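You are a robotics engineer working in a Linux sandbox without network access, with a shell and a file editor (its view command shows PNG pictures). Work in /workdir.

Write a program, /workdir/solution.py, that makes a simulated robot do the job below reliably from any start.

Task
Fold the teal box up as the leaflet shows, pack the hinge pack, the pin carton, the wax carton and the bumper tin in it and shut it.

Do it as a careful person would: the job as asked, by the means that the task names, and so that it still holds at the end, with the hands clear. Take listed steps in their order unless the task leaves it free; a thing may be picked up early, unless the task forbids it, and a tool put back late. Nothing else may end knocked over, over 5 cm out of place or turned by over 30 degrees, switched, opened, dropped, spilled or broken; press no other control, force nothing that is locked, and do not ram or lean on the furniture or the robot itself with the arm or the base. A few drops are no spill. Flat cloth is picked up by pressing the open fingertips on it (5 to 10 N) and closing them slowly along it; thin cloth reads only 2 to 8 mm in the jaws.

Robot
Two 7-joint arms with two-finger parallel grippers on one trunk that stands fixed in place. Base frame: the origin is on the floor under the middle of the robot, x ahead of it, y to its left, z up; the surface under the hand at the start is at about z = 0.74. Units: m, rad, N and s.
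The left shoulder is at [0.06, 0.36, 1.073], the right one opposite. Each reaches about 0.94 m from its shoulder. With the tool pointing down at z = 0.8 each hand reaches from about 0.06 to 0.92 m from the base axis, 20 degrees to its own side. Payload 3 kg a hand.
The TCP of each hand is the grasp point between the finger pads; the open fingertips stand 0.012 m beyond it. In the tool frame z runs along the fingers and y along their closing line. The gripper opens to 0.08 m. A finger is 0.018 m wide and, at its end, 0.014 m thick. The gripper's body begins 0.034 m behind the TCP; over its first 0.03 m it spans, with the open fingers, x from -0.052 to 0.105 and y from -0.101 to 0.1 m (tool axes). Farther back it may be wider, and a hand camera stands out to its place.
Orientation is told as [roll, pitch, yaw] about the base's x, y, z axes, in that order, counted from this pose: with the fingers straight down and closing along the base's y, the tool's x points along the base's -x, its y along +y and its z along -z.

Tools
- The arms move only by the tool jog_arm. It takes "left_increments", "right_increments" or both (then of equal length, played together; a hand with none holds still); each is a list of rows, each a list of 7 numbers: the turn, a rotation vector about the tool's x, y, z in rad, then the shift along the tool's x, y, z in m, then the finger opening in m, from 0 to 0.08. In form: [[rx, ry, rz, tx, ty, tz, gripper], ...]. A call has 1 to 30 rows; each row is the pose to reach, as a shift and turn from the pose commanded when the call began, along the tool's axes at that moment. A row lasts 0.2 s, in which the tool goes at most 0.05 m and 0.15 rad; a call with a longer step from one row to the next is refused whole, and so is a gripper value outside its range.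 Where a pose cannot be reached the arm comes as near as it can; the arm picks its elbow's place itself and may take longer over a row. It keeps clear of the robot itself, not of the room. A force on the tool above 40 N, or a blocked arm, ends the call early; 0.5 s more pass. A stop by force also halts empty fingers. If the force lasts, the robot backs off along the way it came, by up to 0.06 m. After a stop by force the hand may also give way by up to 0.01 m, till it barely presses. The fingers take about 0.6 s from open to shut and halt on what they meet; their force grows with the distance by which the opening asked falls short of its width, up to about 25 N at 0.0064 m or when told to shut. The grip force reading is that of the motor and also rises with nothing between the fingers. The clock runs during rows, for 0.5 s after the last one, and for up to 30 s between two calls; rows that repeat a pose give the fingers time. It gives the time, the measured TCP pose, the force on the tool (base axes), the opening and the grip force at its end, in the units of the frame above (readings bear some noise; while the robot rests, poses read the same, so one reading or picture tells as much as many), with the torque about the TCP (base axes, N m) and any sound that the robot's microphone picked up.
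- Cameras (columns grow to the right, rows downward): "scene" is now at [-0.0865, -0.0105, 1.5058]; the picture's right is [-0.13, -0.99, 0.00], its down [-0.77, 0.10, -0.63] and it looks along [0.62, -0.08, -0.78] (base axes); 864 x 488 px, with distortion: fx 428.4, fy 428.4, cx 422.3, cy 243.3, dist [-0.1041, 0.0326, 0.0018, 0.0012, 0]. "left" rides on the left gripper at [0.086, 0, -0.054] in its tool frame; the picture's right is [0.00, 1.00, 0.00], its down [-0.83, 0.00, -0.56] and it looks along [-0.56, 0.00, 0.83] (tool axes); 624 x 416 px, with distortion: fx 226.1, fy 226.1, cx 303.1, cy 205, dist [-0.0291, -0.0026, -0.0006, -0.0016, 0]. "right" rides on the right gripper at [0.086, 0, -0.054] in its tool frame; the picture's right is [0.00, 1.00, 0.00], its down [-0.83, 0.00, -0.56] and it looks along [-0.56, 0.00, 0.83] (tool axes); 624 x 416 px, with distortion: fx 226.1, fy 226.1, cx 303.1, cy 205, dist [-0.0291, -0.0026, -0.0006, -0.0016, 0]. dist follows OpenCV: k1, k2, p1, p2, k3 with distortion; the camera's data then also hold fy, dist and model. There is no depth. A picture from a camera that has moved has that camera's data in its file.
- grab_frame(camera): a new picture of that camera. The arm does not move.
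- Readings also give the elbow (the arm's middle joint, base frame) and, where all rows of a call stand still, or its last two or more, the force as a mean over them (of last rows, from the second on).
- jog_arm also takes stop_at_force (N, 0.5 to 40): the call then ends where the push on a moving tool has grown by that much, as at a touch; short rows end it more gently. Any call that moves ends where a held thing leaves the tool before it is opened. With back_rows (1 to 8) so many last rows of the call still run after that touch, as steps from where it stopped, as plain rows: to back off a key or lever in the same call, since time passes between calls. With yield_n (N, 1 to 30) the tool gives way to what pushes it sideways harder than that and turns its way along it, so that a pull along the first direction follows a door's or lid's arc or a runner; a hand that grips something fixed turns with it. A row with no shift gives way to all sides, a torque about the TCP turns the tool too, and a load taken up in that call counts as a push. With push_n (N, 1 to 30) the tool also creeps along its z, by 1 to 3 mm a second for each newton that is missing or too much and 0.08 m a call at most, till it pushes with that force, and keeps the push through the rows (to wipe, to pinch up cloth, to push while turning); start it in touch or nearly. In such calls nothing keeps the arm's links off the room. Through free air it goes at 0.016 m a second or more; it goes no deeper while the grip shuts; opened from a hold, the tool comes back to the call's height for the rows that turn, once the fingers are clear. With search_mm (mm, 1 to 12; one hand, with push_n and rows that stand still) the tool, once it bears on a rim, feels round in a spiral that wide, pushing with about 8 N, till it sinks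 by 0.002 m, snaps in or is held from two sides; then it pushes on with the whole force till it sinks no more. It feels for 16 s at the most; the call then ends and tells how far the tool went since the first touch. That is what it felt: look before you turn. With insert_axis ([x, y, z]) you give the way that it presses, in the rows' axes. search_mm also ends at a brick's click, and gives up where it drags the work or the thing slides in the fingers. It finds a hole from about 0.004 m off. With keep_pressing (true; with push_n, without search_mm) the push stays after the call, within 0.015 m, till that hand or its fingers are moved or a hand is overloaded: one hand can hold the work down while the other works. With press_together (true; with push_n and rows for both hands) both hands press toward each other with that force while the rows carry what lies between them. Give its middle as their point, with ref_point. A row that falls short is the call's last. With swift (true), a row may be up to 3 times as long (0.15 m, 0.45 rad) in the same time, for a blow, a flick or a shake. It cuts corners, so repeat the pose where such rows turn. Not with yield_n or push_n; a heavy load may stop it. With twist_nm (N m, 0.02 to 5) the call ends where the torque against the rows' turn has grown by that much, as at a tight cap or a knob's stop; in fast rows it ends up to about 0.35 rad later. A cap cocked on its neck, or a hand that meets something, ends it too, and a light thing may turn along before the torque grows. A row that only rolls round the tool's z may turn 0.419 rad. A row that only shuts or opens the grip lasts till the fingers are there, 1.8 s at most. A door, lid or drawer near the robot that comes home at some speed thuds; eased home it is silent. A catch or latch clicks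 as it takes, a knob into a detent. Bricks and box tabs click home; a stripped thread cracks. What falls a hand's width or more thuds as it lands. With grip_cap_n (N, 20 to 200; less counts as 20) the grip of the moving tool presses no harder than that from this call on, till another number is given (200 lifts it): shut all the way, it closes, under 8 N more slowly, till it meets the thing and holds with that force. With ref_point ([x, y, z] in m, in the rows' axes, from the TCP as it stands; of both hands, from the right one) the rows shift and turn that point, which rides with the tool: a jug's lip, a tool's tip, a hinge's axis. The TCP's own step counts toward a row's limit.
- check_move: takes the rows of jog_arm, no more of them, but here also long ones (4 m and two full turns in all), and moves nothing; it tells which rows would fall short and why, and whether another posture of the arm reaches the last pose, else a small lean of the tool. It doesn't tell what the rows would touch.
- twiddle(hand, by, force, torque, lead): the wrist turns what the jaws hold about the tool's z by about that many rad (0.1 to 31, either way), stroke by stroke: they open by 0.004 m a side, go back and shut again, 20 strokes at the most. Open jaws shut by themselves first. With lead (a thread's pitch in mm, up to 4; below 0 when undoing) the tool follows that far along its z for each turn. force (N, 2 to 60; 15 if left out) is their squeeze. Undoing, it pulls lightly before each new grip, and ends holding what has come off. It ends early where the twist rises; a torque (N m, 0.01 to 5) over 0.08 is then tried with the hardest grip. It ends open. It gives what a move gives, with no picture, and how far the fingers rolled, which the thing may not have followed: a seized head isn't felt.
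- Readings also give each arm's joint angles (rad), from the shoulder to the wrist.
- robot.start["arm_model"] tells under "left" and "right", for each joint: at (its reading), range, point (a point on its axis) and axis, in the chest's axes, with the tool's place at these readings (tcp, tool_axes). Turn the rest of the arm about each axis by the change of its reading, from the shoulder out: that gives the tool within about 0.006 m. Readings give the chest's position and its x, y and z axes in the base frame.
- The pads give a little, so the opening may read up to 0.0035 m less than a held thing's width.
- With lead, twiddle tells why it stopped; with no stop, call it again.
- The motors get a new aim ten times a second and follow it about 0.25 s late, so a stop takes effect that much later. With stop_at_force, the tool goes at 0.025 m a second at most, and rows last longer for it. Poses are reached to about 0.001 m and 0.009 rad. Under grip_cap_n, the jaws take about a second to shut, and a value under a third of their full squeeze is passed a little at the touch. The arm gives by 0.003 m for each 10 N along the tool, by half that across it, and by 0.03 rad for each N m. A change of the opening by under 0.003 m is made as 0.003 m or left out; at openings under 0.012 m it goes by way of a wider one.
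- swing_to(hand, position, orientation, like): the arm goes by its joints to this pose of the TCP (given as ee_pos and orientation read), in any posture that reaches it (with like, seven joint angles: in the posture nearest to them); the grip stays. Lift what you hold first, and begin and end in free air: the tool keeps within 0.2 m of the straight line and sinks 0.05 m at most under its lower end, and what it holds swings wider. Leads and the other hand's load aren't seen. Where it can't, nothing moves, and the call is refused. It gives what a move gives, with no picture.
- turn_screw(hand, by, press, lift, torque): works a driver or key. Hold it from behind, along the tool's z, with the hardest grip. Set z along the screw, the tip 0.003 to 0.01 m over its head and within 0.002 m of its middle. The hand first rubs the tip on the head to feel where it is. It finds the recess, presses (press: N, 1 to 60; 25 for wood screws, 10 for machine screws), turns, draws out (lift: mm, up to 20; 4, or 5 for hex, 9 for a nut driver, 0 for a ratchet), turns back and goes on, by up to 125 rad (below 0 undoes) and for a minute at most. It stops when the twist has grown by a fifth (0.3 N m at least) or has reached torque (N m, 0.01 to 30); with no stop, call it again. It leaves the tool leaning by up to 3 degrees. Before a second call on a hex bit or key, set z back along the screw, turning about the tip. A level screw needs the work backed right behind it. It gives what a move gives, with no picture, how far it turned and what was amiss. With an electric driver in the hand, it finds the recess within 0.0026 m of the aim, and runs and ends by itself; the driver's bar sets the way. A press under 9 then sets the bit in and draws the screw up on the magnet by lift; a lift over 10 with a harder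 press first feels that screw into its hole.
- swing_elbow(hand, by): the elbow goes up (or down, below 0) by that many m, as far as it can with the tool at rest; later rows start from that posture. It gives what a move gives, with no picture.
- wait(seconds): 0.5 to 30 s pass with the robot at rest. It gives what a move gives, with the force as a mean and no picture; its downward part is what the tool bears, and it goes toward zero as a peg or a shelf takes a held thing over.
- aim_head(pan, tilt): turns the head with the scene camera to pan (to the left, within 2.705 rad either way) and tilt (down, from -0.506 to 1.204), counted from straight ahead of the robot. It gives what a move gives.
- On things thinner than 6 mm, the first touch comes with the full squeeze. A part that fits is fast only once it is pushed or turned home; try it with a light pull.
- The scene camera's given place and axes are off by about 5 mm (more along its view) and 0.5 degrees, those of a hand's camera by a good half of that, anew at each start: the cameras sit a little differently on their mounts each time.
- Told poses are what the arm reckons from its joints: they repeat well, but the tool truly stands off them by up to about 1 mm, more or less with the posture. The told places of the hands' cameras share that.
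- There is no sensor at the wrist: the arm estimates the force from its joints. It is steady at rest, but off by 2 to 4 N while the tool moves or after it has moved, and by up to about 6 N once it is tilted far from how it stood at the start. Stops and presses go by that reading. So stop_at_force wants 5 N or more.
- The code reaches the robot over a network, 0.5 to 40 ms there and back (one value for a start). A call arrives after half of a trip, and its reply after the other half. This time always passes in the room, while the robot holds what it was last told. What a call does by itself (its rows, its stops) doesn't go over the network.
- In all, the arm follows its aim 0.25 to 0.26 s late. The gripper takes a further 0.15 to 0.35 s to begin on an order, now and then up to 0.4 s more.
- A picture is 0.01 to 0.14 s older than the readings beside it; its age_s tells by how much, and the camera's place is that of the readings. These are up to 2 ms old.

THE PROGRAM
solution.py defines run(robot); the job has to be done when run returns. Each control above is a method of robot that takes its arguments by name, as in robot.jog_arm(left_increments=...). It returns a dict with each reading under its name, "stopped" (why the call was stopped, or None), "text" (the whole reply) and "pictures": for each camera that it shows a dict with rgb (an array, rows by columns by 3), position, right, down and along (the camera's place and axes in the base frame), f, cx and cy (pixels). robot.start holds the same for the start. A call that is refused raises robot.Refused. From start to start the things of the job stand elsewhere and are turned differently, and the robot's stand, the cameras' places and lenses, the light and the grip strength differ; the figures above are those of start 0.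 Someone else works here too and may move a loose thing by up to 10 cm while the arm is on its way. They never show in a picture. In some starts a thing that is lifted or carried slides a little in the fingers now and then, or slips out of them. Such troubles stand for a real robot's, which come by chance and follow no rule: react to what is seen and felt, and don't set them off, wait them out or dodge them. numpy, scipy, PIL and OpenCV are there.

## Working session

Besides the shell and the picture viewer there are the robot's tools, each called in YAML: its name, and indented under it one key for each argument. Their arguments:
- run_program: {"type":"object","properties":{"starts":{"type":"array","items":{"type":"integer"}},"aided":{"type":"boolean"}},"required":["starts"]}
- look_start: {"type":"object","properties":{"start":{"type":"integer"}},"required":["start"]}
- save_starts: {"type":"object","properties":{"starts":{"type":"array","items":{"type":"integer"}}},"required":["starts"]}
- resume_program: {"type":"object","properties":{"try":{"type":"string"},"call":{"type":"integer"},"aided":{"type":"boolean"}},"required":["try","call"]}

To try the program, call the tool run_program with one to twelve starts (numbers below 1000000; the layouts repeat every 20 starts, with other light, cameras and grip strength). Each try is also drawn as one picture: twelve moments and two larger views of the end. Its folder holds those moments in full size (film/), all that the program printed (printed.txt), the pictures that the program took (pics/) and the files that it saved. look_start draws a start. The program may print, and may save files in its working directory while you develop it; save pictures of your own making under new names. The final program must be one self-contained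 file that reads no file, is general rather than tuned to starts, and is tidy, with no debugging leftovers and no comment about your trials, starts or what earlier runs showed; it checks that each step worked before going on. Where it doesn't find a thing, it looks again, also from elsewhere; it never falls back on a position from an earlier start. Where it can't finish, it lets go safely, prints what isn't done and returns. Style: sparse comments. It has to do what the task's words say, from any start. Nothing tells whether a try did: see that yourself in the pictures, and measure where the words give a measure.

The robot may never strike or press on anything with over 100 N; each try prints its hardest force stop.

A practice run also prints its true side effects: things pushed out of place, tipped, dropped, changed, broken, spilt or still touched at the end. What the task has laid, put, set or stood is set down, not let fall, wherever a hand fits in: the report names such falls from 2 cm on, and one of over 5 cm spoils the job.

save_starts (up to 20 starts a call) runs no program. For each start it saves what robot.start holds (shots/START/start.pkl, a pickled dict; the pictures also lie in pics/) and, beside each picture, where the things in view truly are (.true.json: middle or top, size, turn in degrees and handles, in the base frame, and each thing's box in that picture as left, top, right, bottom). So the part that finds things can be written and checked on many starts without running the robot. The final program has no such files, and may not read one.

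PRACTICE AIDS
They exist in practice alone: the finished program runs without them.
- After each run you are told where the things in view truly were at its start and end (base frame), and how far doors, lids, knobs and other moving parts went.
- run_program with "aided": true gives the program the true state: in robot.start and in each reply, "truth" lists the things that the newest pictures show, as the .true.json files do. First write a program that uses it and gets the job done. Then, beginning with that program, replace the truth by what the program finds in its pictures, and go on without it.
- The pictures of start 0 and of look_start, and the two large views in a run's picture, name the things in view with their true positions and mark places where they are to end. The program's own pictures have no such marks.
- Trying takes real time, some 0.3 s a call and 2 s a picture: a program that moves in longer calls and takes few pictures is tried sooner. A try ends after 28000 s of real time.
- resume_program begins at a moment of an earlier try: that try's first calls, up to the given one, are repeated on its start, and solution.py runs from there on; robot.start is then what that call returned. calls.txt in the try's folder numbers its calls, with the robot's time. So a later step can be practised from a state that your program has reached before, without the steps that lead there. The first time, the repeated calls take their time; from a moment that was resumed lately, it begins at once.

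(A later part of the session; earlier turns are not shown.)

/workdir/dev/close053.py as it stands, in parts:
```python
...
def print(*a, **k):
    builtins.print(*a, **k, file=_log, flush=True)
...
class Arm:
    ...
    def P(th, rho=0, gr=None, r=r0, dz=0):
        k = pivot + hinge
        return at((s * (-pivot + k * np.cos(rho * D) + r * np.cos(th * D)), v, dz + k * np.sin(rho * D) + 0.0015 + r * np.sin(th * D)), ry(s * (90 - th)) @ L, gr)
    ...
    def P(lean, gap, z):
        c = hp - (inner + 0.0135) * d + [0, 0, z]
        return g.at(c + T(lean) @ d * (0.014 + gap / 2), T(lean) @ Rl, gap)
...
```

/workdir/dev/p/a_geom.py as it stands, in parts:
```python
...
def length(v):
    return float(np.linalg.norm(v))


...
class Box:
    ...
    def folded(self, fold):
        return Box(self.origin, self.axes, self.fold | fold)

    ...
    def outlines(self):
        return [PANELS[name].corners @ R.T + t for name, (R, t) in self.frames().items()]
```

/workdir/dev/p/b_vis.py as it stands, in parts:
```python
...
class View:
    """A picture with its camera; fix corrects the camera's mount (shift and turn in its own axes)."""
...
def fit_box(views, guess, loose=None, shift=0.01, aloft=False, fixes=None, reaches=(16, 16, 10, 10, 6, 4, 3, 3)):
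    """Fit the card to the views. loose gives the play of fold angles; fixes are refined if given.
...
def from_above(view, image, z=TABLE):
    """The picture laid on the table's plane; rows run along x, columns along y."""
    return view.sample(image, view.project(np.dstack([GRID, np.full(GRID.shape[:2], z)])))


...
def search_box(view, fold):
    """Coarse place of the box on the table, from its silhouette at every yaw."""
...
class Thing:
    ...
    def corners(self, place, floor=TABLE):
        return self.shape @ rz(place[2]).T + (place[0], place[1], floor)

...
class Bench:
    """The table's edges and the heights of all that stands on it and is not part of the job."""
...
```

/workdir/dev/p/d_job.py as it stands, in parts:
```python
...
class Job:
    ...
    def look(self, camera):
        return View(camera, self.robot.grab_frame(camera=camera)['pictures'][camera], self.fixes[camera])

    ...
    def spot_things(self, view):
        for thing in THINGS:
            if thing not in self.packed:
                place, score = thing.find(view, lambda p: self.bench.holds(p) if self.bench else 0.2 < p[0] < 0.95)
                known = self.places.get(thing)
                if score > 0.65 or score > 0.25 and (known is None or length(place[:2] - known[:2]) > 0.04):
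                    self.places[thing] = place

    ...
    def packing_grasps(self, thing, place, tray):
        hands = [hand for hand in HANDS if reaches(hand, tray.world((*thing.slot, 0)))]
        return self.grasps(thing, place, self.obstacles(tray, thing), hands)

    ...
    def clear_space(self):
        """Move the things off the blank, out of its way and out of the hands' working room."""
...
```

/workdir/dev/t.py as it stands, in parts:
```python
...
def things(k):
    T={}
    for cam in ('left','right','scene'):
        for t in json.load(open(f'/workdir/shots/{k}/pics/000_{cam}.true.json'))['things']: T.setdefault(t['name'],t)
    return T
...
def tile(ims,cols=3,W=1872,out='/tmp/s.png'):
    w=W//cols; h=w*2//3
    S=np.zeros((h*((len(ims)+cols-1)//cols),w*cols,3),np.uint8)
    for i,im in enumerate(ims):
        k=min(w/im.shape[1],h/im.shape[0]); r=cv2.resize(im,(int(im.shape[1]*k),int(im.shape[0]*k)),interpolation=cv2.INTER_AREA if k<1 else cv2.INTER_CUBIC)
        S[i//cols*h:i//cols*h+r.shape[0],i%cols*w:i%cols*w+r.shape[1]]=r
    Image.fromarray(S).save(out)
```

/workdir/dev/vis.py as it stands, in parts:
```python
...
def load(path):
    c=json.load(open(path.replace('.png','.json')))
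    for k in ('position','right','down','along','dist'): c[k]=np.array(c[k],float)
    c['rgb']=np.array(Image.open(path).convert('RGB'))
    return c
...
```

```bash
cd /workdir; cat > /tmp/t6.py <<'EOF'
exec(open('/workdir/dev/t.py').read())
class Stop(Exception): pass
class FR:
    Refused=KeyError
    def __init__(s,k):
        s.start=pickle.load(open(f'/workdir/shots/{k}/start.pkl','rb'))
ims=[]
for k in range(20):
    t0=time.process_time()
    r=FR(k); job=Job(r)
    T=things(k)
    view=View('scene',r.start['pictures']['scene'])
    rough=search_box(view,{}); job.box=fit_box([view],rough)
    earlier=[View(c,r.start['pictures'][c]) for c in HANDS]
    job.box=fit_box([view]+earlier,job.box,fixes=job.fixes)
    job.spot_things(view)
    job.bench=b=Bench(view,job.box,job.places)
    for v in earlier: job.spot_things(v)
    plan=[]
    job.search_things=lambda:None
    job.arms.park=lambda *a:None
    job.locate=lambda *a,**k:0
    job.take=lambda thing,hand,yaw,op:(plan.append([thing.name,hand,round(yaw),round(op,3),job.places[thing].round(3)]),yaw)[1]
    job.carry=lambda *a:0
    def put(thing,hand,goal,yaw,h,f):
        plan[-1]+= [goal.round(3),round(yaw)]; job.places[thing]=vec(*goal[:2],yaw)
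    job.put=put
    job.let_go=lambda:None
    before=dict(job.places)
    try: job.clear_space()
    except Retry as e: print('FAIL',e)
    print(k,'near %.3f right %.3f left %.3f'%(b.near,b.right,b.left),'box',job.box.origin[:2].round(3),round(job.box.yaw),'fold',b.fold_place.origin[:2].round(3),'tray',b.tray_place.origin[:2].round(3),len(before),'t %.1f'%(time.process_time()-t0))
    for p in plan: print('    ',*p)
    tray=b.tray_place.folded(OPEN)
    print('     pack:',[(t.name[:3],[ (round(w[0],1),w[1][0],round(w[2])) for w in job.packing_grasps(t,job.places[t],tray)[:1]]) for t in job.places])
    im=np.stack([from_above(view,view.rgb[...,i].copy()) for i in range(3)],-1)
    im=(255*(im/255.)**0.7).astype(np.uint8)
    im[b.heights>0,0]=255; im[~b.free,2]=np.minimum(255,im[~b.free,2].astype(int)+60)
    im=cv2.resize(im,None,fx=2,fy=2)
    def poly(P,c): cv2.polylines(im,[cv2.convexHull(np.round((P[:,:2]-CORNER)[:,::-1]/CELL*2).astype(np.int32))],True,c,1)
    for o in b.fold_place.outlines(): poly(o,(255,255,0))
    for o in tray.outlines(): poly(o,(255,255,255))
    for t,p in job.places.items(): poly(t.corners(p),(0,255,0))
    im=np.ascontiguousarray(im[::-1,::-1]); cv2.putText(im,str(k),(5,25),0,1,(255,255,255),2)
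    ims.append(im)
tile(ims[:9],3); tile(ims[9:],4,out='/tmp/s2.png')
EOF
python /tmp/t6.py
```

```text
0 near 0.210 right -0.340 left 0.260 box [ 0.47  -0.167] -4 fold [ 0.455 -0.21 ] tray [ 0.455 -0.21 ] 4 t 0.6
     wax carton right 103 0.05 [  0.612   0.086 103.   ] [ 0.788 -0.108 90.   ] 90
     pack: [('hin', [(np.float64(0.0), 'r', 88)]), ('bum', [(np.float64(1.2), 'l', 75)]), ('pin', [(np.float64(0.0), 'r', 117)]), ('wax', [(np.float64(0.0), 'r', 90)])]
1 near 0.254 right -0.336 left 0.268 box [ 0.487 -0.198] -7 fold [ 0.455 -0.206] tray [ 0.455 -0.206] 4 t 0.9
     bumper tin right 90 0.066 [ 0.65  -0.013  0.   ] [0.676 0.1   0.   ] 90
     hinge pack right 108 0.068 [  0.663  -0.127 108.   ] [ 0.708 -0.124 90.   ] 90
     pack: [('hin', [(np.float64(0.0), 'r', 90)]), ('bum', [(np.float64(0.0), 'r', 90)]), ('pin', [(np.float64(0.0), 'r', 90)]), ('wax', [(np.float64(1.0), 'l', -77)])]
2 near 0.260 right -0.340 left 0.252 box [ 0.514 -0.149] -34 fold [ 0.455 -0.21 ] tray [ 0.455 -0.21 ] 4 t 0.7
     hinge pack right 52 0.068 [ 0.752 -0.002 52.   ] [ 0.804 -0.108 90.   ] 90
     wax carton right 164 0.05 [  0.638   0.139 164.   ] [ 0.724 -0.22  90.   ] 90
     pin carton right 172 0.06 [  0.7    -0.115 172.   ] [ 0.82 -0.22 90.  ] 90
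     pack: [('hin', [(np.float64(0.0), 'r', 90)]), ('bum', [(np.float64(4.0), 'l', 60)]), ('pin', [(np.float64(0.0), 'r', 90)]), ('wax', [(np.float64(0.0), 'r', 90)])]
3 near 0.362 right -0.339 left 0.264 box [ 0.516 -0.104] 38 fold [ 0.477 -0.209] tray [ 0.477 -0.209] 4 t 0.5
     pack: [('hin', [(np.float64(0.0), 'r', 102)]), ('bum', []), ('pin', [(np.float64(0.0), 'r', 70)]), ('wax', [(np.float64(6.8), 'l', -117)])]
4 near 0.208 right -0.437 left 0.160 box [ 0.503 -0.315] -13 fold [ 0.455 -0.307] tray [ 0.455 -0.25 ] 4 t 0.6
     pin carton right 125 0.06 [  0.708  -0.139 125.   ] [ 0.74 -0.14  0.  ] 180
     hinge pack right 153 0.068 [  0.611  -0.132 153.   ] [ 0.74  -0.236 90.   ] 90
     pack: [('hin', [(np.float64(0.0), 'r', 90)]), ('bum', [(np.float64(0.0), 'r', 90)]), ('pin', [(np.float64(0.1), 'r', 180)]), ('wax', [(np.float64(1.6), 'r', 167)])]
5 near 0.212 right -0.388 left 0.220 box [ 0.39  -0.186] -8 fold [ 0.455 -0.258] tray [ 0.455 -0.21 ] 4 t 0.8
     hinge pack right 167 0.057 [  0.624  -0.118 167.   ] [ 0.692 -0.172 90.   ] 90
     wax carton right 92 0.05 [ 0.602 -0.032 92.   ] [ 0.804 -0.14  90.   ] 90
     pack: [('hin', [(np.float64(0.0), 'r', 90)]), ('bum', [(np.float64(0.0), 'r', 120)]), ('pin', [(np.float64(0.0), 'r', 100)]), ('wax', [(np.float64(0.0), 'r', 90)])]
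6 near 0.309 right -0.389 left 0.208 box [ 0.468 -0.132] -33 fold [ 0.455 -0.259] tray [ 0.455 -0.21 ] 4 t 0.6
     wax carton right 5 0.05 [0.714 0.023 5.   ] [ 0.82  -0.156 90.   ] 90
     pack: [('hin', [(np.float64(0.0), 'r', 133)]), ('bum', [(np.float64(0.5), 'l', 75)]), ('pin', [(np.float64(0.1), 'r', 32)]), ('wax', [(np.float64(0.0), 'r', 90)])]
7 near 0.308 right -0.384 left 0.208 box [ 0.531 -0.144] 35 fold [ 0.455 -0.254] tray [ 0.455 -0.21 ] 4 t 0.9
     bumper tin right 90 0.066 [0.602 0.13  0.   ] [0.676 0.132 0.   ] 90
     pack: [('hin', [(np.float64(0.2), 'r', -72)]), ('bum', [(np.float64(0.0), 'r', 90)]), ('pin', [(np.float64(0.3), 'l', -107)]), ('wax', [(np.float64(0.0), 'r', 138)])]
8 near 0.259 right -0.340 left 0.260 box [ 0.488 -0.055] 39 fold [ 0.455 -0.21 ] tray [ 0.455 -0.21 ] 4 t 0.5
     wax carton right 140 0.05 [  0.605   0.15  140.   ] [ 0.74  -0.172 90.   ] 90
     pack: [('hin', [(np.float64(6.7), 'l', -70)]), ('bum', [(np.float64(0.0), 'r', 90)]), ('pin', [(np.float64(0.1), 'r', 5)]), ('wax', [(np.float64(0.0), 'r', 90)])]
9 near 0.210 right -0.438 left 0.152 box [ 0.395 -0.238] -29 fold [ 0.455 -0.308] tray [ 0.455 -0.258] 4 t 0.6
     hinge pack right 28 0.068 [ 0.642 -0.245 28.   ] [ 0.692 -0.252 90.   ] 90
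     pin carton right 108 0.06 [  0.591  -0.109 108.   ] [ 0.788 -0.188 90.   ] 90
     pack: [('hin', [(np.float64(0.0), 'r', 90)]), ('bum', [(np.float64(0.1), 'r', 150)]), ('pin', [(np.float64(0.0), 'r', 90)]), ('wax', [(np.float64(6.6), 'r', 7)])]
10 near 0.209 right -0.443 left 0.148 box [ 0.366 -0.245] -7 fold [ 0.455 -0.313] tray [ 0.455 -0.262] 4 t 1.0
     bumper tin right 90 0.066 [0.584 0.047 0.   ] [ 0.724 -0.044  0.   ] 120
     hinge pack right 57 0.068 [ 0.624 -0.042 57.   ] [ 0.756 -0.188  0.   ] 0
     wax carton right 50 0.05 [ 0.651 -0.185 50.   ] [ 0.692 -0.284 90.   ] 90
     pack: [('hin', [(np.float64(0.1), 'r', 0)]), ('bum', [(np.float64(0.0), 'r', 45)]), ('pin', [(np.float64(0.0), 'r', 113)]), ('wax', [(np.float64(0.0), 'r', 90)])]
11 near 0.262 right -0.341 left 0.252 box [ 0.434 -0.165] -25 fold [ 0.455 -0.211] tray [ 0.455 -0.21 ] 4 t 0.6
     hinge pack right 165 0.068 [  0.705   0.048 165.   ] [ 0.772 -0.156 90.   ] 90
     pack: [('hin', [(np.float64(0.0), 'r', 90)]), ('bum', [(np.float64(0.3), 'l', -45)]), ('pin', [(np.float64(0.0), 'r', 90)]), ('wax', [(np.float64(6.6), 'r', 159)])]
12 near 0.210 right -0.440 left 0.148 box [ 0.426 -0.221] 2 fold [ 0.455 -0.31 ] tray [ 0.455 -0.262] 4 t 0.6
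     wax carton right 176 0.05 [ 0.61   0.012 -4.   ] [ 0.82  -0.204 90.   ] 90
     pack: [('hin', [(np.float64(0.0), 'r', 107)]), ('bum', [(np.float64(0.0), 'r', 60)]), ('pin', [(np.float64(0.0), 'r', 103)]), ('wax', [(np.float64(0.0), 'r', 90)])]
13 near 0.209 right -0.439 left 0.172 box [ 0.365 -0.207] -4 fold [ 0.455 -0.309] tray [ 0.455 -0.238] 4 t 0.8
     pin carton right 68 0.06 [ 0.595 -0.005 68.   ] [ 0.724 -0.076 90.   ] 90
     hinge pack right 160 0.068 [  0.643  -0.138 160.   ] [ 0.692 -0.188 90.   ] 90
     pack: [('hin', [(np.float64(0.0), 'r', 90)]), ('bum', [(np.float64(0.0), 'r', 90)]), ('pin', [(np.float64(0.0), 'r', 90)]), ('wax', [(np.float64(1.6), 'r', 40)])]
14 near 0.310 right -0.337 left 0.264 box [ 0.475 -0.144] -10 fold [ 0.455 -0.207] tray [ 0.455 -0.207] 4 t 0.5
     pack: [('hin', [(np.float64(0.1), 'r', 23)]), ('bum', []), ('pin', [(np.float64(0.0), 'r', 62)]), ('wax', [(np.float64(6.9), 'l', -180)])]
15 near 0.259 right -0.492 left 0.116 box [ 0.448 -0.236] -25 fold [ 0.455 -0.362] tray [ 0.455 -0.294] 4 t 1.1
     bumper tin right 90 0.066 [ 0.651 -0.135  0.   ] [ 0.772 -0.156  0.   ] 120
     pin carton right 97 0.06 [ 0.625 -0.298 97.   ] [ 0.676 -0.316 90.   ] 90
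     pack: [('hin', [(np.float64(0.1), 'r', 167)]), ('bum', [(np.float64(0.0), 'r', 120)]), ('pin', [(np.float64(0.0), 'r', 90)]), ('wax', [(np.float64(6.6), 'r', 30)])]
16 near 0.258 right -0.341 left 0.256 box [ 0.454 -0.175] 21 fold [ 0.455 -0.211] tray [ 0.455 -0.21 ] 4 t 1.0
     bumper tin right 90 0.066 [0.637 0.163 0.   ] [0.676 0.132 0.   ] 90
     hinge pack right 10 0.057 [ 0.648 -0.01  10.   ] [ 0.772 -0.028  0.   ] 0
     pack: [('hin', [(np.float64(0.1), 'r', 0)]), ('bum', [(np.float64(0.0), 'r', 90)]), ('pin', [(np.float64(0.1), 'r', 177)]), ('wax', [(np.float64(0.4), 'l', -148)])]
17 near 0.257 right -0.443 left 0.164 box [ 0.54 -0.23] 7 fold [ 0.455 -0.313] tray [ 0.455 -0.246] 4 t 1.0
     bumper tin right 90 0.066 [0.627 0.087 0.   ] [0.676 0.084 0.   ] 90
     hinge pack right 108 0.068 [  0.705  -0.182 108.   ] [ 0.756 -0.188 90.   ] 90
     pack: [('hin', [(np.float64(0.0), 'r', 90)]), ('bum', [(np.float64(0.0), 'r', 90)]), ('pin', [(np.float64(2.5), 'l', -138)]), ('wax', [(np.float64(1.6), 'r', 33)])]
18 near 0.262 right -0.339 left 0.264 box [ 0.494 -0.167] -3 fold [ 0.455 -0.209] tray [ 0.455 -0.209] 4 t 0.5
     hinge pack right 68 0.068 [ 0.655  0.013 68.   ] [ 0.708 -0.14  90.   ] 90
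     pack: [('hin', [(np.float64(0.0), 'r', 90)]), ('bum', [(np.float64(0.0), 'r', 90)]), ('pin', [(np.float64(5.3), 'l', 64)]), ('wax', [(np.float64(0.3), 'l', -80)])]
19 near 0.261 right -0.339 left 0.252 box [ 0.463 -0.129] 2 fold [ 0.455 -0.209] tray [ 0.455 -0.209] 4 t 0.5
     pack: [('hin', [(np.float64(0.0), 'r', 85)]), ('bum', [(np.float64(0.0), 'r', 135)]), ('pin', [(np.float64(0.3), 'l', -138)]), ('wax', [(np.float64(6.8), 'l', -108)])]
```

View /tmp/s.png

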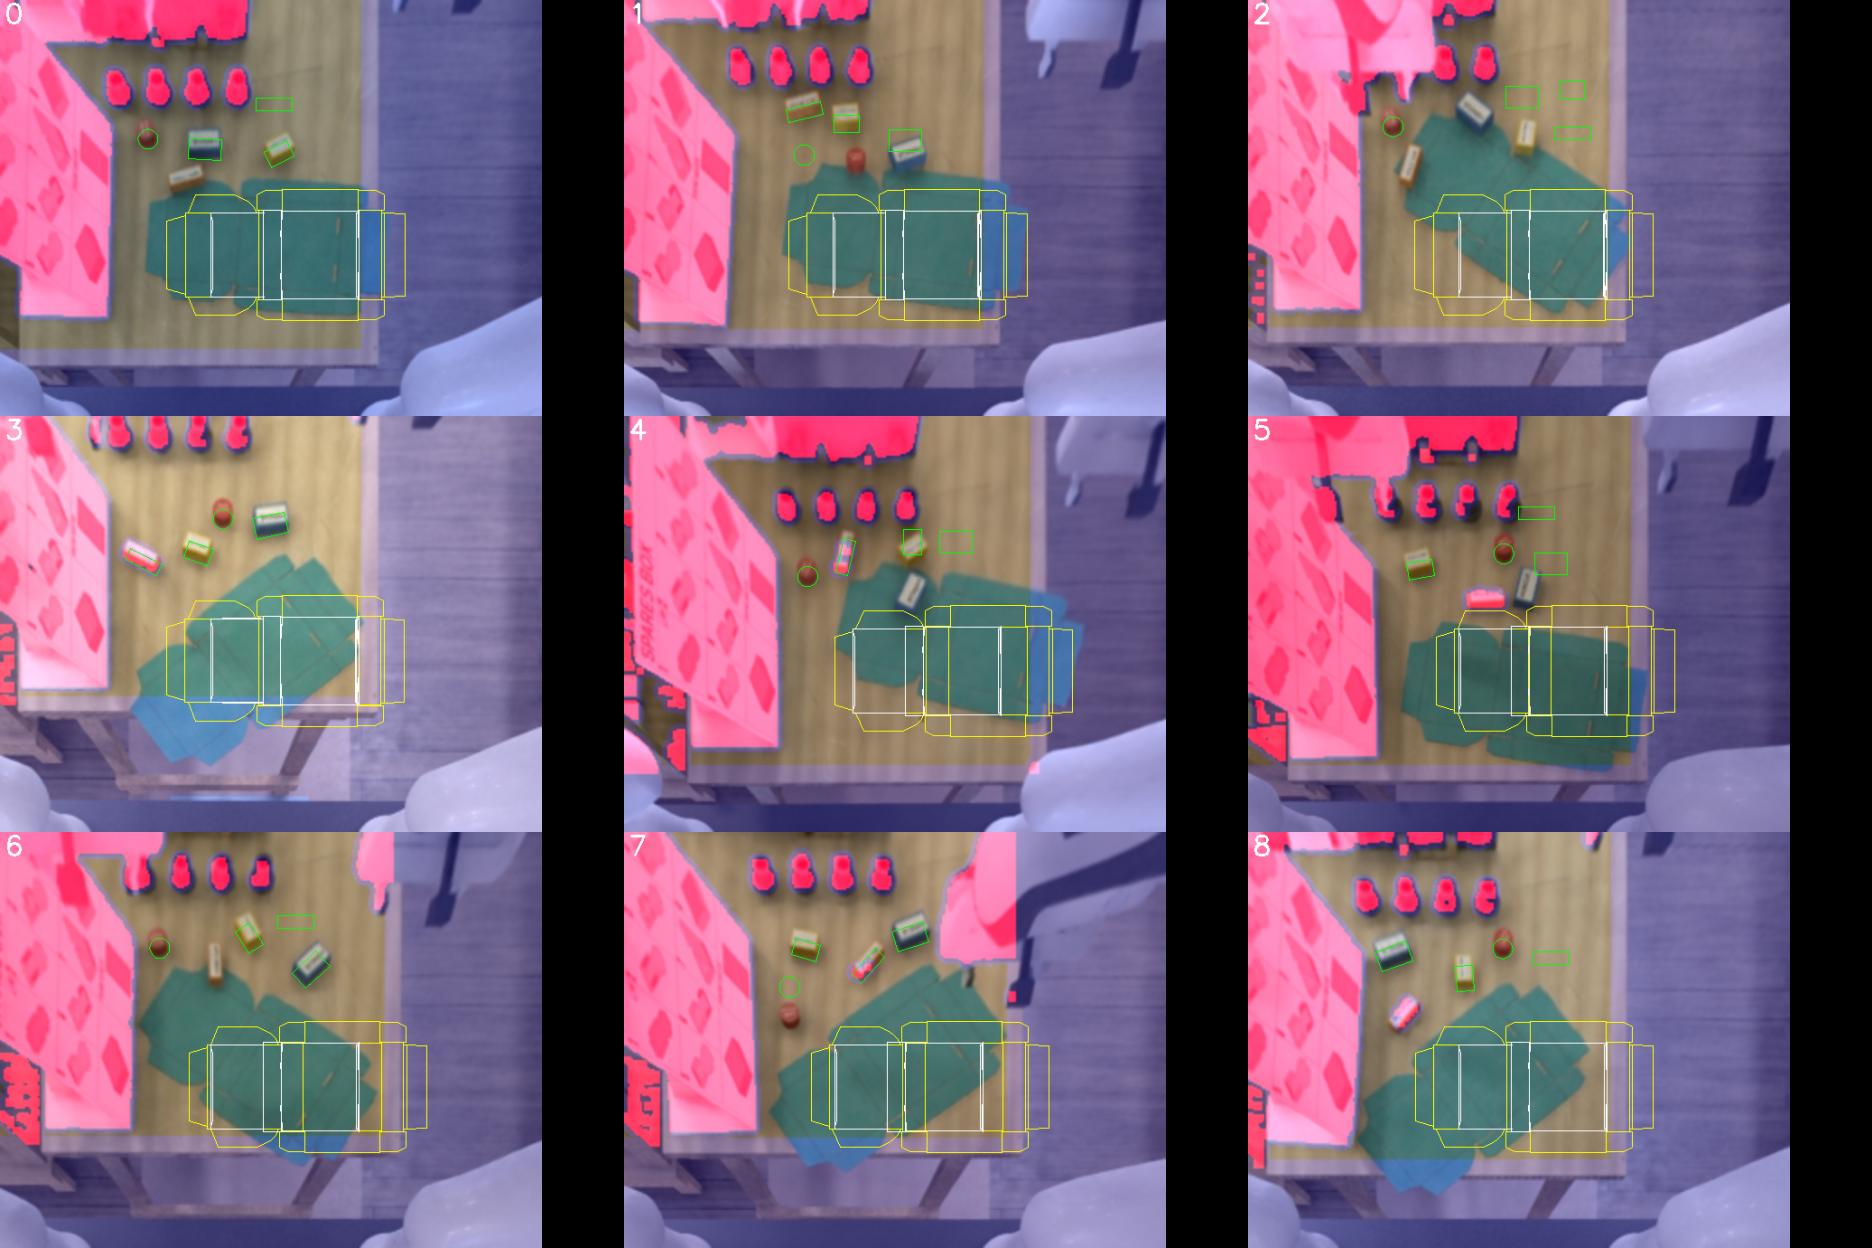

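```bash
cd /workdir; cat > /tmp/t7.py <<'EOF'
exec(open('/workdir/dev/t.py').read())
for k in range(20):
    T=things(k)
    out=[]
    for t in THINGS:
        d=T[t.name]; p=np.array(d.get('middle',d.get('top')))
        dl,dr=(length(p[:2]-SHOULDER[h]) for h in HANDS)
        out.append('%s (%.2f %.2f %4.0f) L%.2f R%.2f%s'%(t.name[:3],p[0],p[1],d.get('turn',0) if not isinstance(d.get('turn',0),list) else d['turn'][-1],dl,dr,'*' if min(dl,dr)>0.78 else ' '))
    print(k,*out)
print(T.keys()); print(T['wax carton'])
EOF
python /tmp/t7.py; grep -n "class Arm" -A70 dev/base.py | head -130
```

```text
108:class Arm:
109-    def __init__(s, m):
110-        s.m = m; s.lo, s.hi = np.array(m['range']).T
111-        s.ax = np.array(m['axis']); s.ax /= np.linalg.norm(s.ax, axis=1)[:, None]
112-    def fk(s, q):
113-        m = s.m; R = np.eye(3); t = np.array([0, 0, 1.073]); ax = []; pt = []
114-        for a, p, d in zip(s.ax, np.array(m['point']), q - np.array(m['at'])):
115-            ax.append(R @ a); pt.append(R @ p + t)
116-            Ri = Rot.from_rotvec(a * d).as_matrix()
117-            t = t + R @ (p - Ri @ p); R = R @ Ri
118-        return R @ np.array(m['tcp']) + t, R @ np.array(m['tool_axes']).T, np.array(ax), np.array(pt)
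119-    def natural(s, p, R):
120-        b = np.array(s.m['point'][0]); az = np.arctan2(p[1] - b[1], p[0] - b[0]); best = None
121-        for q7 in (-2.6, -0.8, 1.0):
122-            q = np.array([np.sign(s.ax[0][2]) * az, 0.3, 0, 2.0, 0, 1.0, q7])
123-            for k in range(50):
124-                P, Q, ax, pt = s.fk(q)
125-                e = np.r_[p - P, 0.3 * Rot.from_matrix(R @ Q.T).as_rotvec()]
126-                if np.linalg.norm(e) < 1e-4: break
127-                J = np.vstack([np.cross(ax, P - pt).T, 0.3 * ax.T]); J[:, 2] = 0
128-                d = J.T @ np.linalg.solve(J @ J.T + 1e-4 * np.eye(6), e)
129-                q = np.clip(q + d * min(1, 0.3 / max(1e-9, abs(d).max())), s.lo, s.hi)
130-            m = np.minimum(q - s.lo, s.hi - q).min() - 50 * np.linalg.norm(e)
131-            if best is None or m > best[1]: best = (q, m)
132-        return best
133-ARM = {h: Arm(MODEL[h]) for h in MODEL}
134-def swing(g, h, pose):
135-    p, R, gr = pose
136-    q, m = ARM[h].natural(p, R)
137-    g.last = g.r.swing_to(hand=h, position=[float(x) for x in p], orientation=[float(x) for x in Rot.from_matrix(R @ R0).as_euler('xyz')], like=[float(x) for x in q])
138-    g.cmd[h] = (np.array(p), R); g.moved = [h]
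139-    print('swing', h, np.round(q, 2), round(m, 2), g.last[h + '_joint angles'], g.last['stopped'])
140-    if gr is not None and abs(gr - g.grip[h]) > 1e-4: g.move(**{h: [(None, None, gr)]})Traceback (most recent call last):
  File "/tmp/t7.py", line 7, in <module>
    dl,dr=(length(p[:2]-SHOULDER[h]) for h in HANDS)
    ^^^^^
  File "/tmp/t7.py", line 7, in <genexpr>
    dl,dr=(length(p[:2]-SHOULDER[h]) for h in HANDS)
                  ~^^^^
IndexError: too many indices for array: array is 0-dimensional, but 1 were indexed
```

```bash
cd /workdir; cat > /tmp/t7.py <<'EOF'
exec(open('/workdir/dev/t.py').read())
T=things(3); print([k for k in T if 'teal' not in k]); print(T['wax carton'])
for k in range(20):
    T=things(k)
    out=[]
    for t in THINGS:
        d=T[t.name]; p=np.array([v for kk,v in d.items() if kk in('middle','top','center','centre','position','pos')][0])
        dl,dr=(length(p[:2]-SHOULDER[h]) for h in HANDS)
        out.append('%s (%.2f %.2f) L%.2f R%.2f%s'%(t.name[:3],p[0],p[1],dl,dr,'*' if min(dl,dr)>0.78 else ' '))
    print(k,*out)
EOF
python /tmp/t7.py; sed -n 1,20p dev/base.py | cut -c1-300; grep -n "^MODEL" dev/base.py | cut -c1-2500
```

```text
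['hinge pack', 'pin carton', 'wax carton', 'bumper tin', 'leaflet']
{'name': 'wax carton', 'centre': [0.694, 0.184, 0.749], 'size': [0.078, 0.028, 0.018], 'yaw': 63.0, 'tilt': 0, 'foot_top_z': [0.74, 0.758], 'box': [238, 167, 292, 206]}
0 hin (0.69 0.05) L0.70 R0.75  bum (0.71 0.17) L0.68 R0.84  pin (0.68 -0.12) L0.78 R0.66  wax (0.61 0.09) L0.62 R0.71 
1 hin (0.67 -0.13) L0.78 R0.65  bum (0.65 -0.02) L0.70 R0.68  pin (0.75 0.00) L0.78 R0.78  wax (0.78 0.10) L0.76 R0.85 
2 hin (0.75 -0.00) L0.78 R0.78  bum (0.74 0.18) L0.70 R0.87  pin (0.70 -0.12) L0.80 R0.68  wax (0.64 0.14) L0.62 R0.76 
3 hin (0.77 -0.10) L0.85 R0.76  bum (0.79 0.01) L0.81 R0.81* pin (0.71 0.06) L0.72 R0.78  wax (0.69 0.18) L0.66 R0.84 
4 hin (0.61 -0.14) L0.74 R0.60  bum (0.67 0.09) L0.66 R0.76  pin (0.71 -0.14) L0.82 R0.68  wax (0.71 0.01) L0.74 R0.75 
5 hin (0.62 -0.12) L0.74 R0.61  bum (0.71 -0.07) L0.78 R0.71  pin (0.68 0.12) L0.67 R0.78  wax (0.60 -0.03) L0.67 R0.64 
6 hin (0.71 -0.19) L0.85 R0.68  bum (0.76 0.15) L0.73 R0.87  pin (0.79 -0.05) L0.83 R0.79* wax (0.71 0.02) L0.73 R0.76 
7 hin (0.79 -0.14) L0.88 R0.76  bum (0.60 0.12) L0.59 R0.73  pin (0.76 0.09) L0.75 R0.83  wax (0.73 -0.05) L0.78 R0.74 
8 hin (0.74 0.18) L0.71 R0.87  bum (0.76 -0.06) L0.82 R0.76  pin (0.70 0.02) L0.72 R0.74  wax (0.61 0.15) L0.58 R0.75 
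9 hin (0.64 -0.25) L0.84 R0.59  bum (0.72 0.01) L0.75 R0.76  pin (0.59 -0.11) L0.71 R0.59  wax (0.69 -0.12) L0.79 R0.67 
10 hin (0.62 -0.04) L0.69 R0.65  bum (0.58 0.05) L0.61 R0.67  pin (0.69 0.06) L0.70 R0.76  wax (0.66 -0.18) L0.80 R0.62 
11 hin (0.70 0.05) L0.72 R0.76  bum (0.69 0.14) L0.66 R0.80  pin (0.68 -0.16) L0.80 R0.65  wax (0.75 -0.04) L0.80 R0.76 
12 hin (0.70 -0.07) L0.77 R0.70  bum (0.71 0.06) L0.72 R0.78  pin (0.71 -0.19) L0.85 R0.67  wax (0.61 0.01) L0.65 R0.67 
13 hin (0.64 -0.14) L0.77 R0.63  bum (0.68 0.11) L0.67 R0.78  pin (0.60 -0.00) L0.65 R0.65  wax (0.71 0.03) L0.73 R0.75 
14 hin (0.76 -0.09) L0.83 R0.75  bum (0.79 -0.00) L0.82 R0.81* pin (0.70 0.02) L0.72 R0.74  wax (0.76 0.12) L0.74 R0.85 
15 hin (0.75 -0.24) L0.91 R0.70  bum (0.65 -0.14) L0.77 R0.63  pin (0.63 -0.30) L0.87 R0.57  wax (0.75 -0.07) L0.81 R0.75 
16 hin (0.65 -0.01) L0.70 R0.69  bum (0.64 0.17) L0.61 R0.78  pin (0.67 -0.09) L0.76 R0.67  wax (0.76 0.08) L0.75 R0.82 
17 hin (0.71 -0.18) L0.84 R0.67  bum (0.63 0.09) L0.63 R0.72  pin (0.75 0.04) L0.76 R0.80  wax (0.75 -0.06) L0.81 R0.75 
18 hin (0.65 0.01) L0.69 R0.70  bum (0.73 -0.05) L0.79 R0.74  pin (0.71 0.20) L0.67 R0.86  wax (0.74 0.09) L0.73 R0.81 
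19 hin (0.76 -0.08) L0.83 R0.76  bum (0.65 -0.07) L0.73 R0.66  pin (0.67 0.16) L0.64 R0.80  wax (0.76 0.14) L0.73 R0.86 
import numpy as np
import cv2
from scipy.spatial.transform import Rotation as Rot

R0 = np.diag([-1.0, 1.0, -1.0])
D = np.pi / 180
def rz(a): return Rot.from_euler('z', a * D).as_matrix()
def rx(a): return Rot.from_euler('x', a * D).as_matrix()
def ry(a): return Rot.from_euler('y', a * D).as_matrix()
np.set_printoptions(precision=4, suppress=True, linewidth=200)

class Rig:
    def __init__(s, robot):
        s.r = robot
        s.last = robot.start
        s.cmd = {h: s.pose(h) for h in ('left', 'right')}
        s.grip = {h: robot.start[h + '_grip_width'] for h in ('left', 'right')}
        s.T = {}
        s.note(robot.start)
    def note(s, r):
106:MODEL = {'left': {'at': [0.20769, 0.09285, 0.1227, 2.10731, -0.01326, 0.94056, 0.33755], 'range': [[-2.86234, 2.86234], [-1.72788, 1.72788], [-2.86234, 2.86234], [0.10472, 3.03687], [-2.86234, 2.86234], [-0.57596, 3.12414], [-3.64774, 2.07694]], 'point': [[0.06, 0.36, 0.0], [0.06, 0.36, 0.0], [0.0887, 0.354, 0.3146], [0.1664, 0.3273, 0.307], [0.5055, 0.2092, 0.1479], [0.5055, 0.2092, 0.1479], [0.5887, 0.18, 0.0411]], 'axis': [[0.0, 0.0, -1.0], [0.2062, 0.9785, 0.0], [-0.0908, 0.0191, -0.9957], [0.3239, 0.946, -0.0114], [-0.763, 0.2683, 0.5881], [0.3313, 0.9435, -0.0006], [-0.0013, 0.0011, 1.0]], 'slides': [False, False, False, False, False, False, False], 'tcp': [0.5888, 0.1799, -0.0589], 'tool_axes': [[-1.0, 0.0002, -0.0013], [0.0002, 1.0, -0.0011], [0.0013, -0.0011, -1.0]]}, 'right': {'at': [0.09495, 0.0761, 0.02897, 2.06176, -0.00244, 1.00426, 0.12584], 'range': [[-2.86234, 2.86234], [-1.72788, 1.72788], [-2.86234, 2.86234], [0.10472, 3.03687], [-2.86234, 2.86234], [-0.57596, 3.12414], [-3.64774, 2.07694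]], 'point': [[0.06, -0.36, 0.0], [0.06, -0.36, 0.0], [0.0839, -0.3577, 0.3151], [0.1655, -0.3475, 0.3088], [0.5309, -0.3018, 0.1722], [0.5309, -0.3018, 0.1722], [0.6182, -0.2908, 0.0652]], 'axis': [[0.0, 0.0, 1.0], [-0.0948, 0.9955, 0.0], [0.0756, 0.0072, 0.9971], [-0.1235, 0.9923, 0.0022], [0.837, 0.1054, -0.537], [-0.1248, 0.9922, 0.0002], [-0.0004, 0.0001, -1.0]], 'slides': [False, False, False, False, False, False, False], 'tcp': [0.6181, -0.2908, -0.0348], 'tool_axes': [[-1.0, 0.0006, 0.0004], [0.0006, 1.0, 0.0001], [-0.0004, 0.0001, -1.0]]}}
```

```bash
cd /workdir; sed -n 20,104p dev/base.py | cut -c1-220; python - <<'EOF'
import json
T=json.load(open('/workdir/shots/3/pics/000_scene.true.json'))
for t in T['things']:
    if t['name'] in('teal box','leaflet','teal box lid','teal box left side'): print(t)
EOF
ls runs | tail -3; ls runs/$(ls runs | tail -1); head -20 runs/$(ls runs | tail -1)/calls.txt | cut -c1-200
```

```text
    def note(s, r):
        for t in r.get('truth', []) or []:
            s.T[t['name']] = t
    def pose(s, h):
        return np.array(s.last[h + '_ee_pos']), Rot.from_euler('xyz', s.last[h + '_orientation']).as_matrix() @ R0
    def force(s, h):
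        return np.array(s.last[h + '_force'])
    def move(s, step=0.04, turn=0.13, hold=0, opts=None, **paths):
        n = max(len(v) for v in paths.values()); s.moved = list(paths)
        cur = {h: (*s.cmd[h], s.grip[h]) for h in paths}
        seq = {h: [] for h in paths}
        for i in range(n):
            tg = {}
            k = 1
            for h, v in paths.items():
                p, R, g = v[min(i, len(v) - 1)]
                p = cur[h][0] if p is None else np.array(p, float)
                R = cur[h][1] if R is None else R
                g = cur[h][2] if g is None else g
                tg[h] = (p, R, g)
                k = max(k, int(np.ceil(np.linalg.norm(p - cur[h][0]) / step - 1e-6)), int(np.ceil(Rot.from_matrix(cur[h][1].T @ R).magnitude() / turn - 1e-6)))
            for h in paths:
                w = Rot.from_matrix(cur[h][1].T @ tg[h][1]).as_rotvec()
                for j in range(1, k + 1):
                    t = j / k
                    seq[h].append((cur[h][0] + t * (tg[h][0] - cur[h][0]), cur[h][1] @ Rot.from_rotvec(t * w).as_matrix(), tg[h][2]))
                cur[h] = tg[h]
        for h in paths:
            seq[h] += [seq[h][-1]] * hold
        N = len(next(iter(seq.values())))
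        for a in range(0, N, 30):
            kw = dict(opts or {})
            for h in paths:
                p0, Rc = s.cmd[h]
                kw[h + '_increments'] = [[*map(float, Rot.from_matrix(Rc.T @ R).as_rotvec()), *map(float, Rc.T @ (p - p0)), float(np.clip(g, 0, 0.08))] for p, R, g in seq[h][a:a + 30]]
            s.last = s.r.jog_arm(**kw)
            short = False
            for h in paths:
                p, R, g = seq[h][a:a + 30][-1]
                s.cmd[h] = (p, R); s.grip[h] = g
                q, Q = s.pose(h)
                if not s.last['stopped'] and 'push_n' not in kw and ('out of reach' in s.last['text'] or np.linalg.norm(q - p) > 0.014 or Rot.from_matrix(Q.T @ R).magnitude() > 0.06):
                    print('SHORT', h, q - p, Rot.from_matrix(Q.T @ R).magnitude(), s.extra()); short = True
            if s.last['stopped'] or short or 'push_n' in kw:
                if s.last['stopped']: print('STOPPED', s.last['stopped'][:160])
                for h in paths: s.cmd[h] = s.pose(h)
                return False
        return True
    def probe(s, **paths):
        kw = {}
        for h, v in paths.items():
            p0, Rc = s.cmd[h]
            kw[h + '_increments'] = [[*map(float, Rot.from_matrix(Rc.T @ R).as_rotvec()), *map(float, Rc.T @ (p - p0)), float(g)] for p, R, g in v]
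        return s.r.check_move(**kw)
    def extra(s):
        return [l for l in s.last['text'].split('\n') if not l.startswith(('stopped', 'stops so far', 'clock', 'left_', 'right_', 'chest', 'head', 'left joints', 'right joints'))]
    def show(s, tag=''):
        o = f"{tag} t={s.last['clock']}"
        for h in s.moved:
            p, R = s.pose(h)
            o += f" | {h[0]} p={np.round(s.B.T@(p-s.o)*1000,1)} e={np.round((p-s.cmd[h][0])*1000,1)} r={np.degrees(Rot.from_matrix(R.T@s.cmd[h][1]).magnitude()):.1f} F={s.last[h+'_force']} g={s.last[h+'_grip_width']}/{s.
        print(o, s.extra() or '')
    def peek(s, cam='scene'):
        r = s.r.grab_frame(camera=cam)
        s.note(r)
        b = [t for t in r.get('truth', []) if t['name'] == 'teal box']
        print('   truth', [(t['centre'], t['yaw'], t['tilt']) for t in b], {t['name'][9:]: t['now'] for t in r.get('truth', []) if 'now' in t and abs(t['now']) > 0.5})
        return r
    def frame(s):
        b = s.T['teal box']
        s.B = rz(b['yaw']); s.o = np.array([b['centre'][0], b['centre'][1], 0.74])
    def at(s, tip, Rb, g=None, off=(0, 0, 0.012)):
        R = s.B @ Rb @ R0
        return (s.o + s.B @ np.array(tip, float) - R @ np.array(off, float), R, g)

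import builtins
_log = open('log.txt', 'w')
def print(*a, **k):
    builtins.print(*a, **k, file=_log, flush=True)
def angles(g, cam, keys):
    r = g.r.grab_frame(camera=cam); g.note(r)
    T = {t['name'][9:]: t for t in r.get('truth', [])}
    b = g.T['teal box']
    print('      ', b['centre'], b['yaw'], b['tilt'], {k: T[k]['now'] for k in keys if k in T})
FW = ['front wall', 'wall top', 'inner wall', 'left side', 'right side', 'left front ear']
{'name': 'teal box', 'centre': [0.513, -0.103, 0.741], 'size': [0.193, 0.173, 0.003], 'yaw': 38.0, 'tilt': 0, 'foot_top_z': [0.74, 0.743], 'box': [437, 214, 547, 303]}
{'name': 'leaflet', 'centre': [0.616, 0.354, 0.873], 'size': [0.42, 0.193, 0.265], 'yaw': 0.0, 'tilt': 0, 'foot_top_z': [0.74, 1.005], 'box': [222, 85, 363, 282]}
{'name': 'teal box left side', 'centre': [0.417, -0.177, 0.741], 'moves': 'turns', 'axis': [-0.61, 0.79, 0.0], 'pivot': [0.437, -0.162, 0.741], 'now': 0.0, 'shut_open': [90.0, 0.0], 'box': [489, 267, 561, 319]}
051_start19
052_start19
053_start19
calls.txt
film
film.png
log.txt
pics
printed.txt
solution.py
1 1.3 s aim_head
2 3.6 s jog_arm
3 7.2 s jog_arm
4 8.5 s jog_arm
5 11.5 s jog_arm
6 13.6 s jog_arm
7 13.6 s grab_frame
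8 15.6 s jog_arm
9 16.9 s jog_arm
10 17.9 s jog_arm
11 20.0 s jog_arm
12 20.1 s grab_frame
13 22.8 s jog_arm
14 24.9 s jog_arm
15 27.7 s jog_arm
16 30.4 s jog_arm
17 32.4 s jog_arm
18 32.5 s grab_frame
19 34.0 s jog_arm
20 35.9 s jog_arm
```

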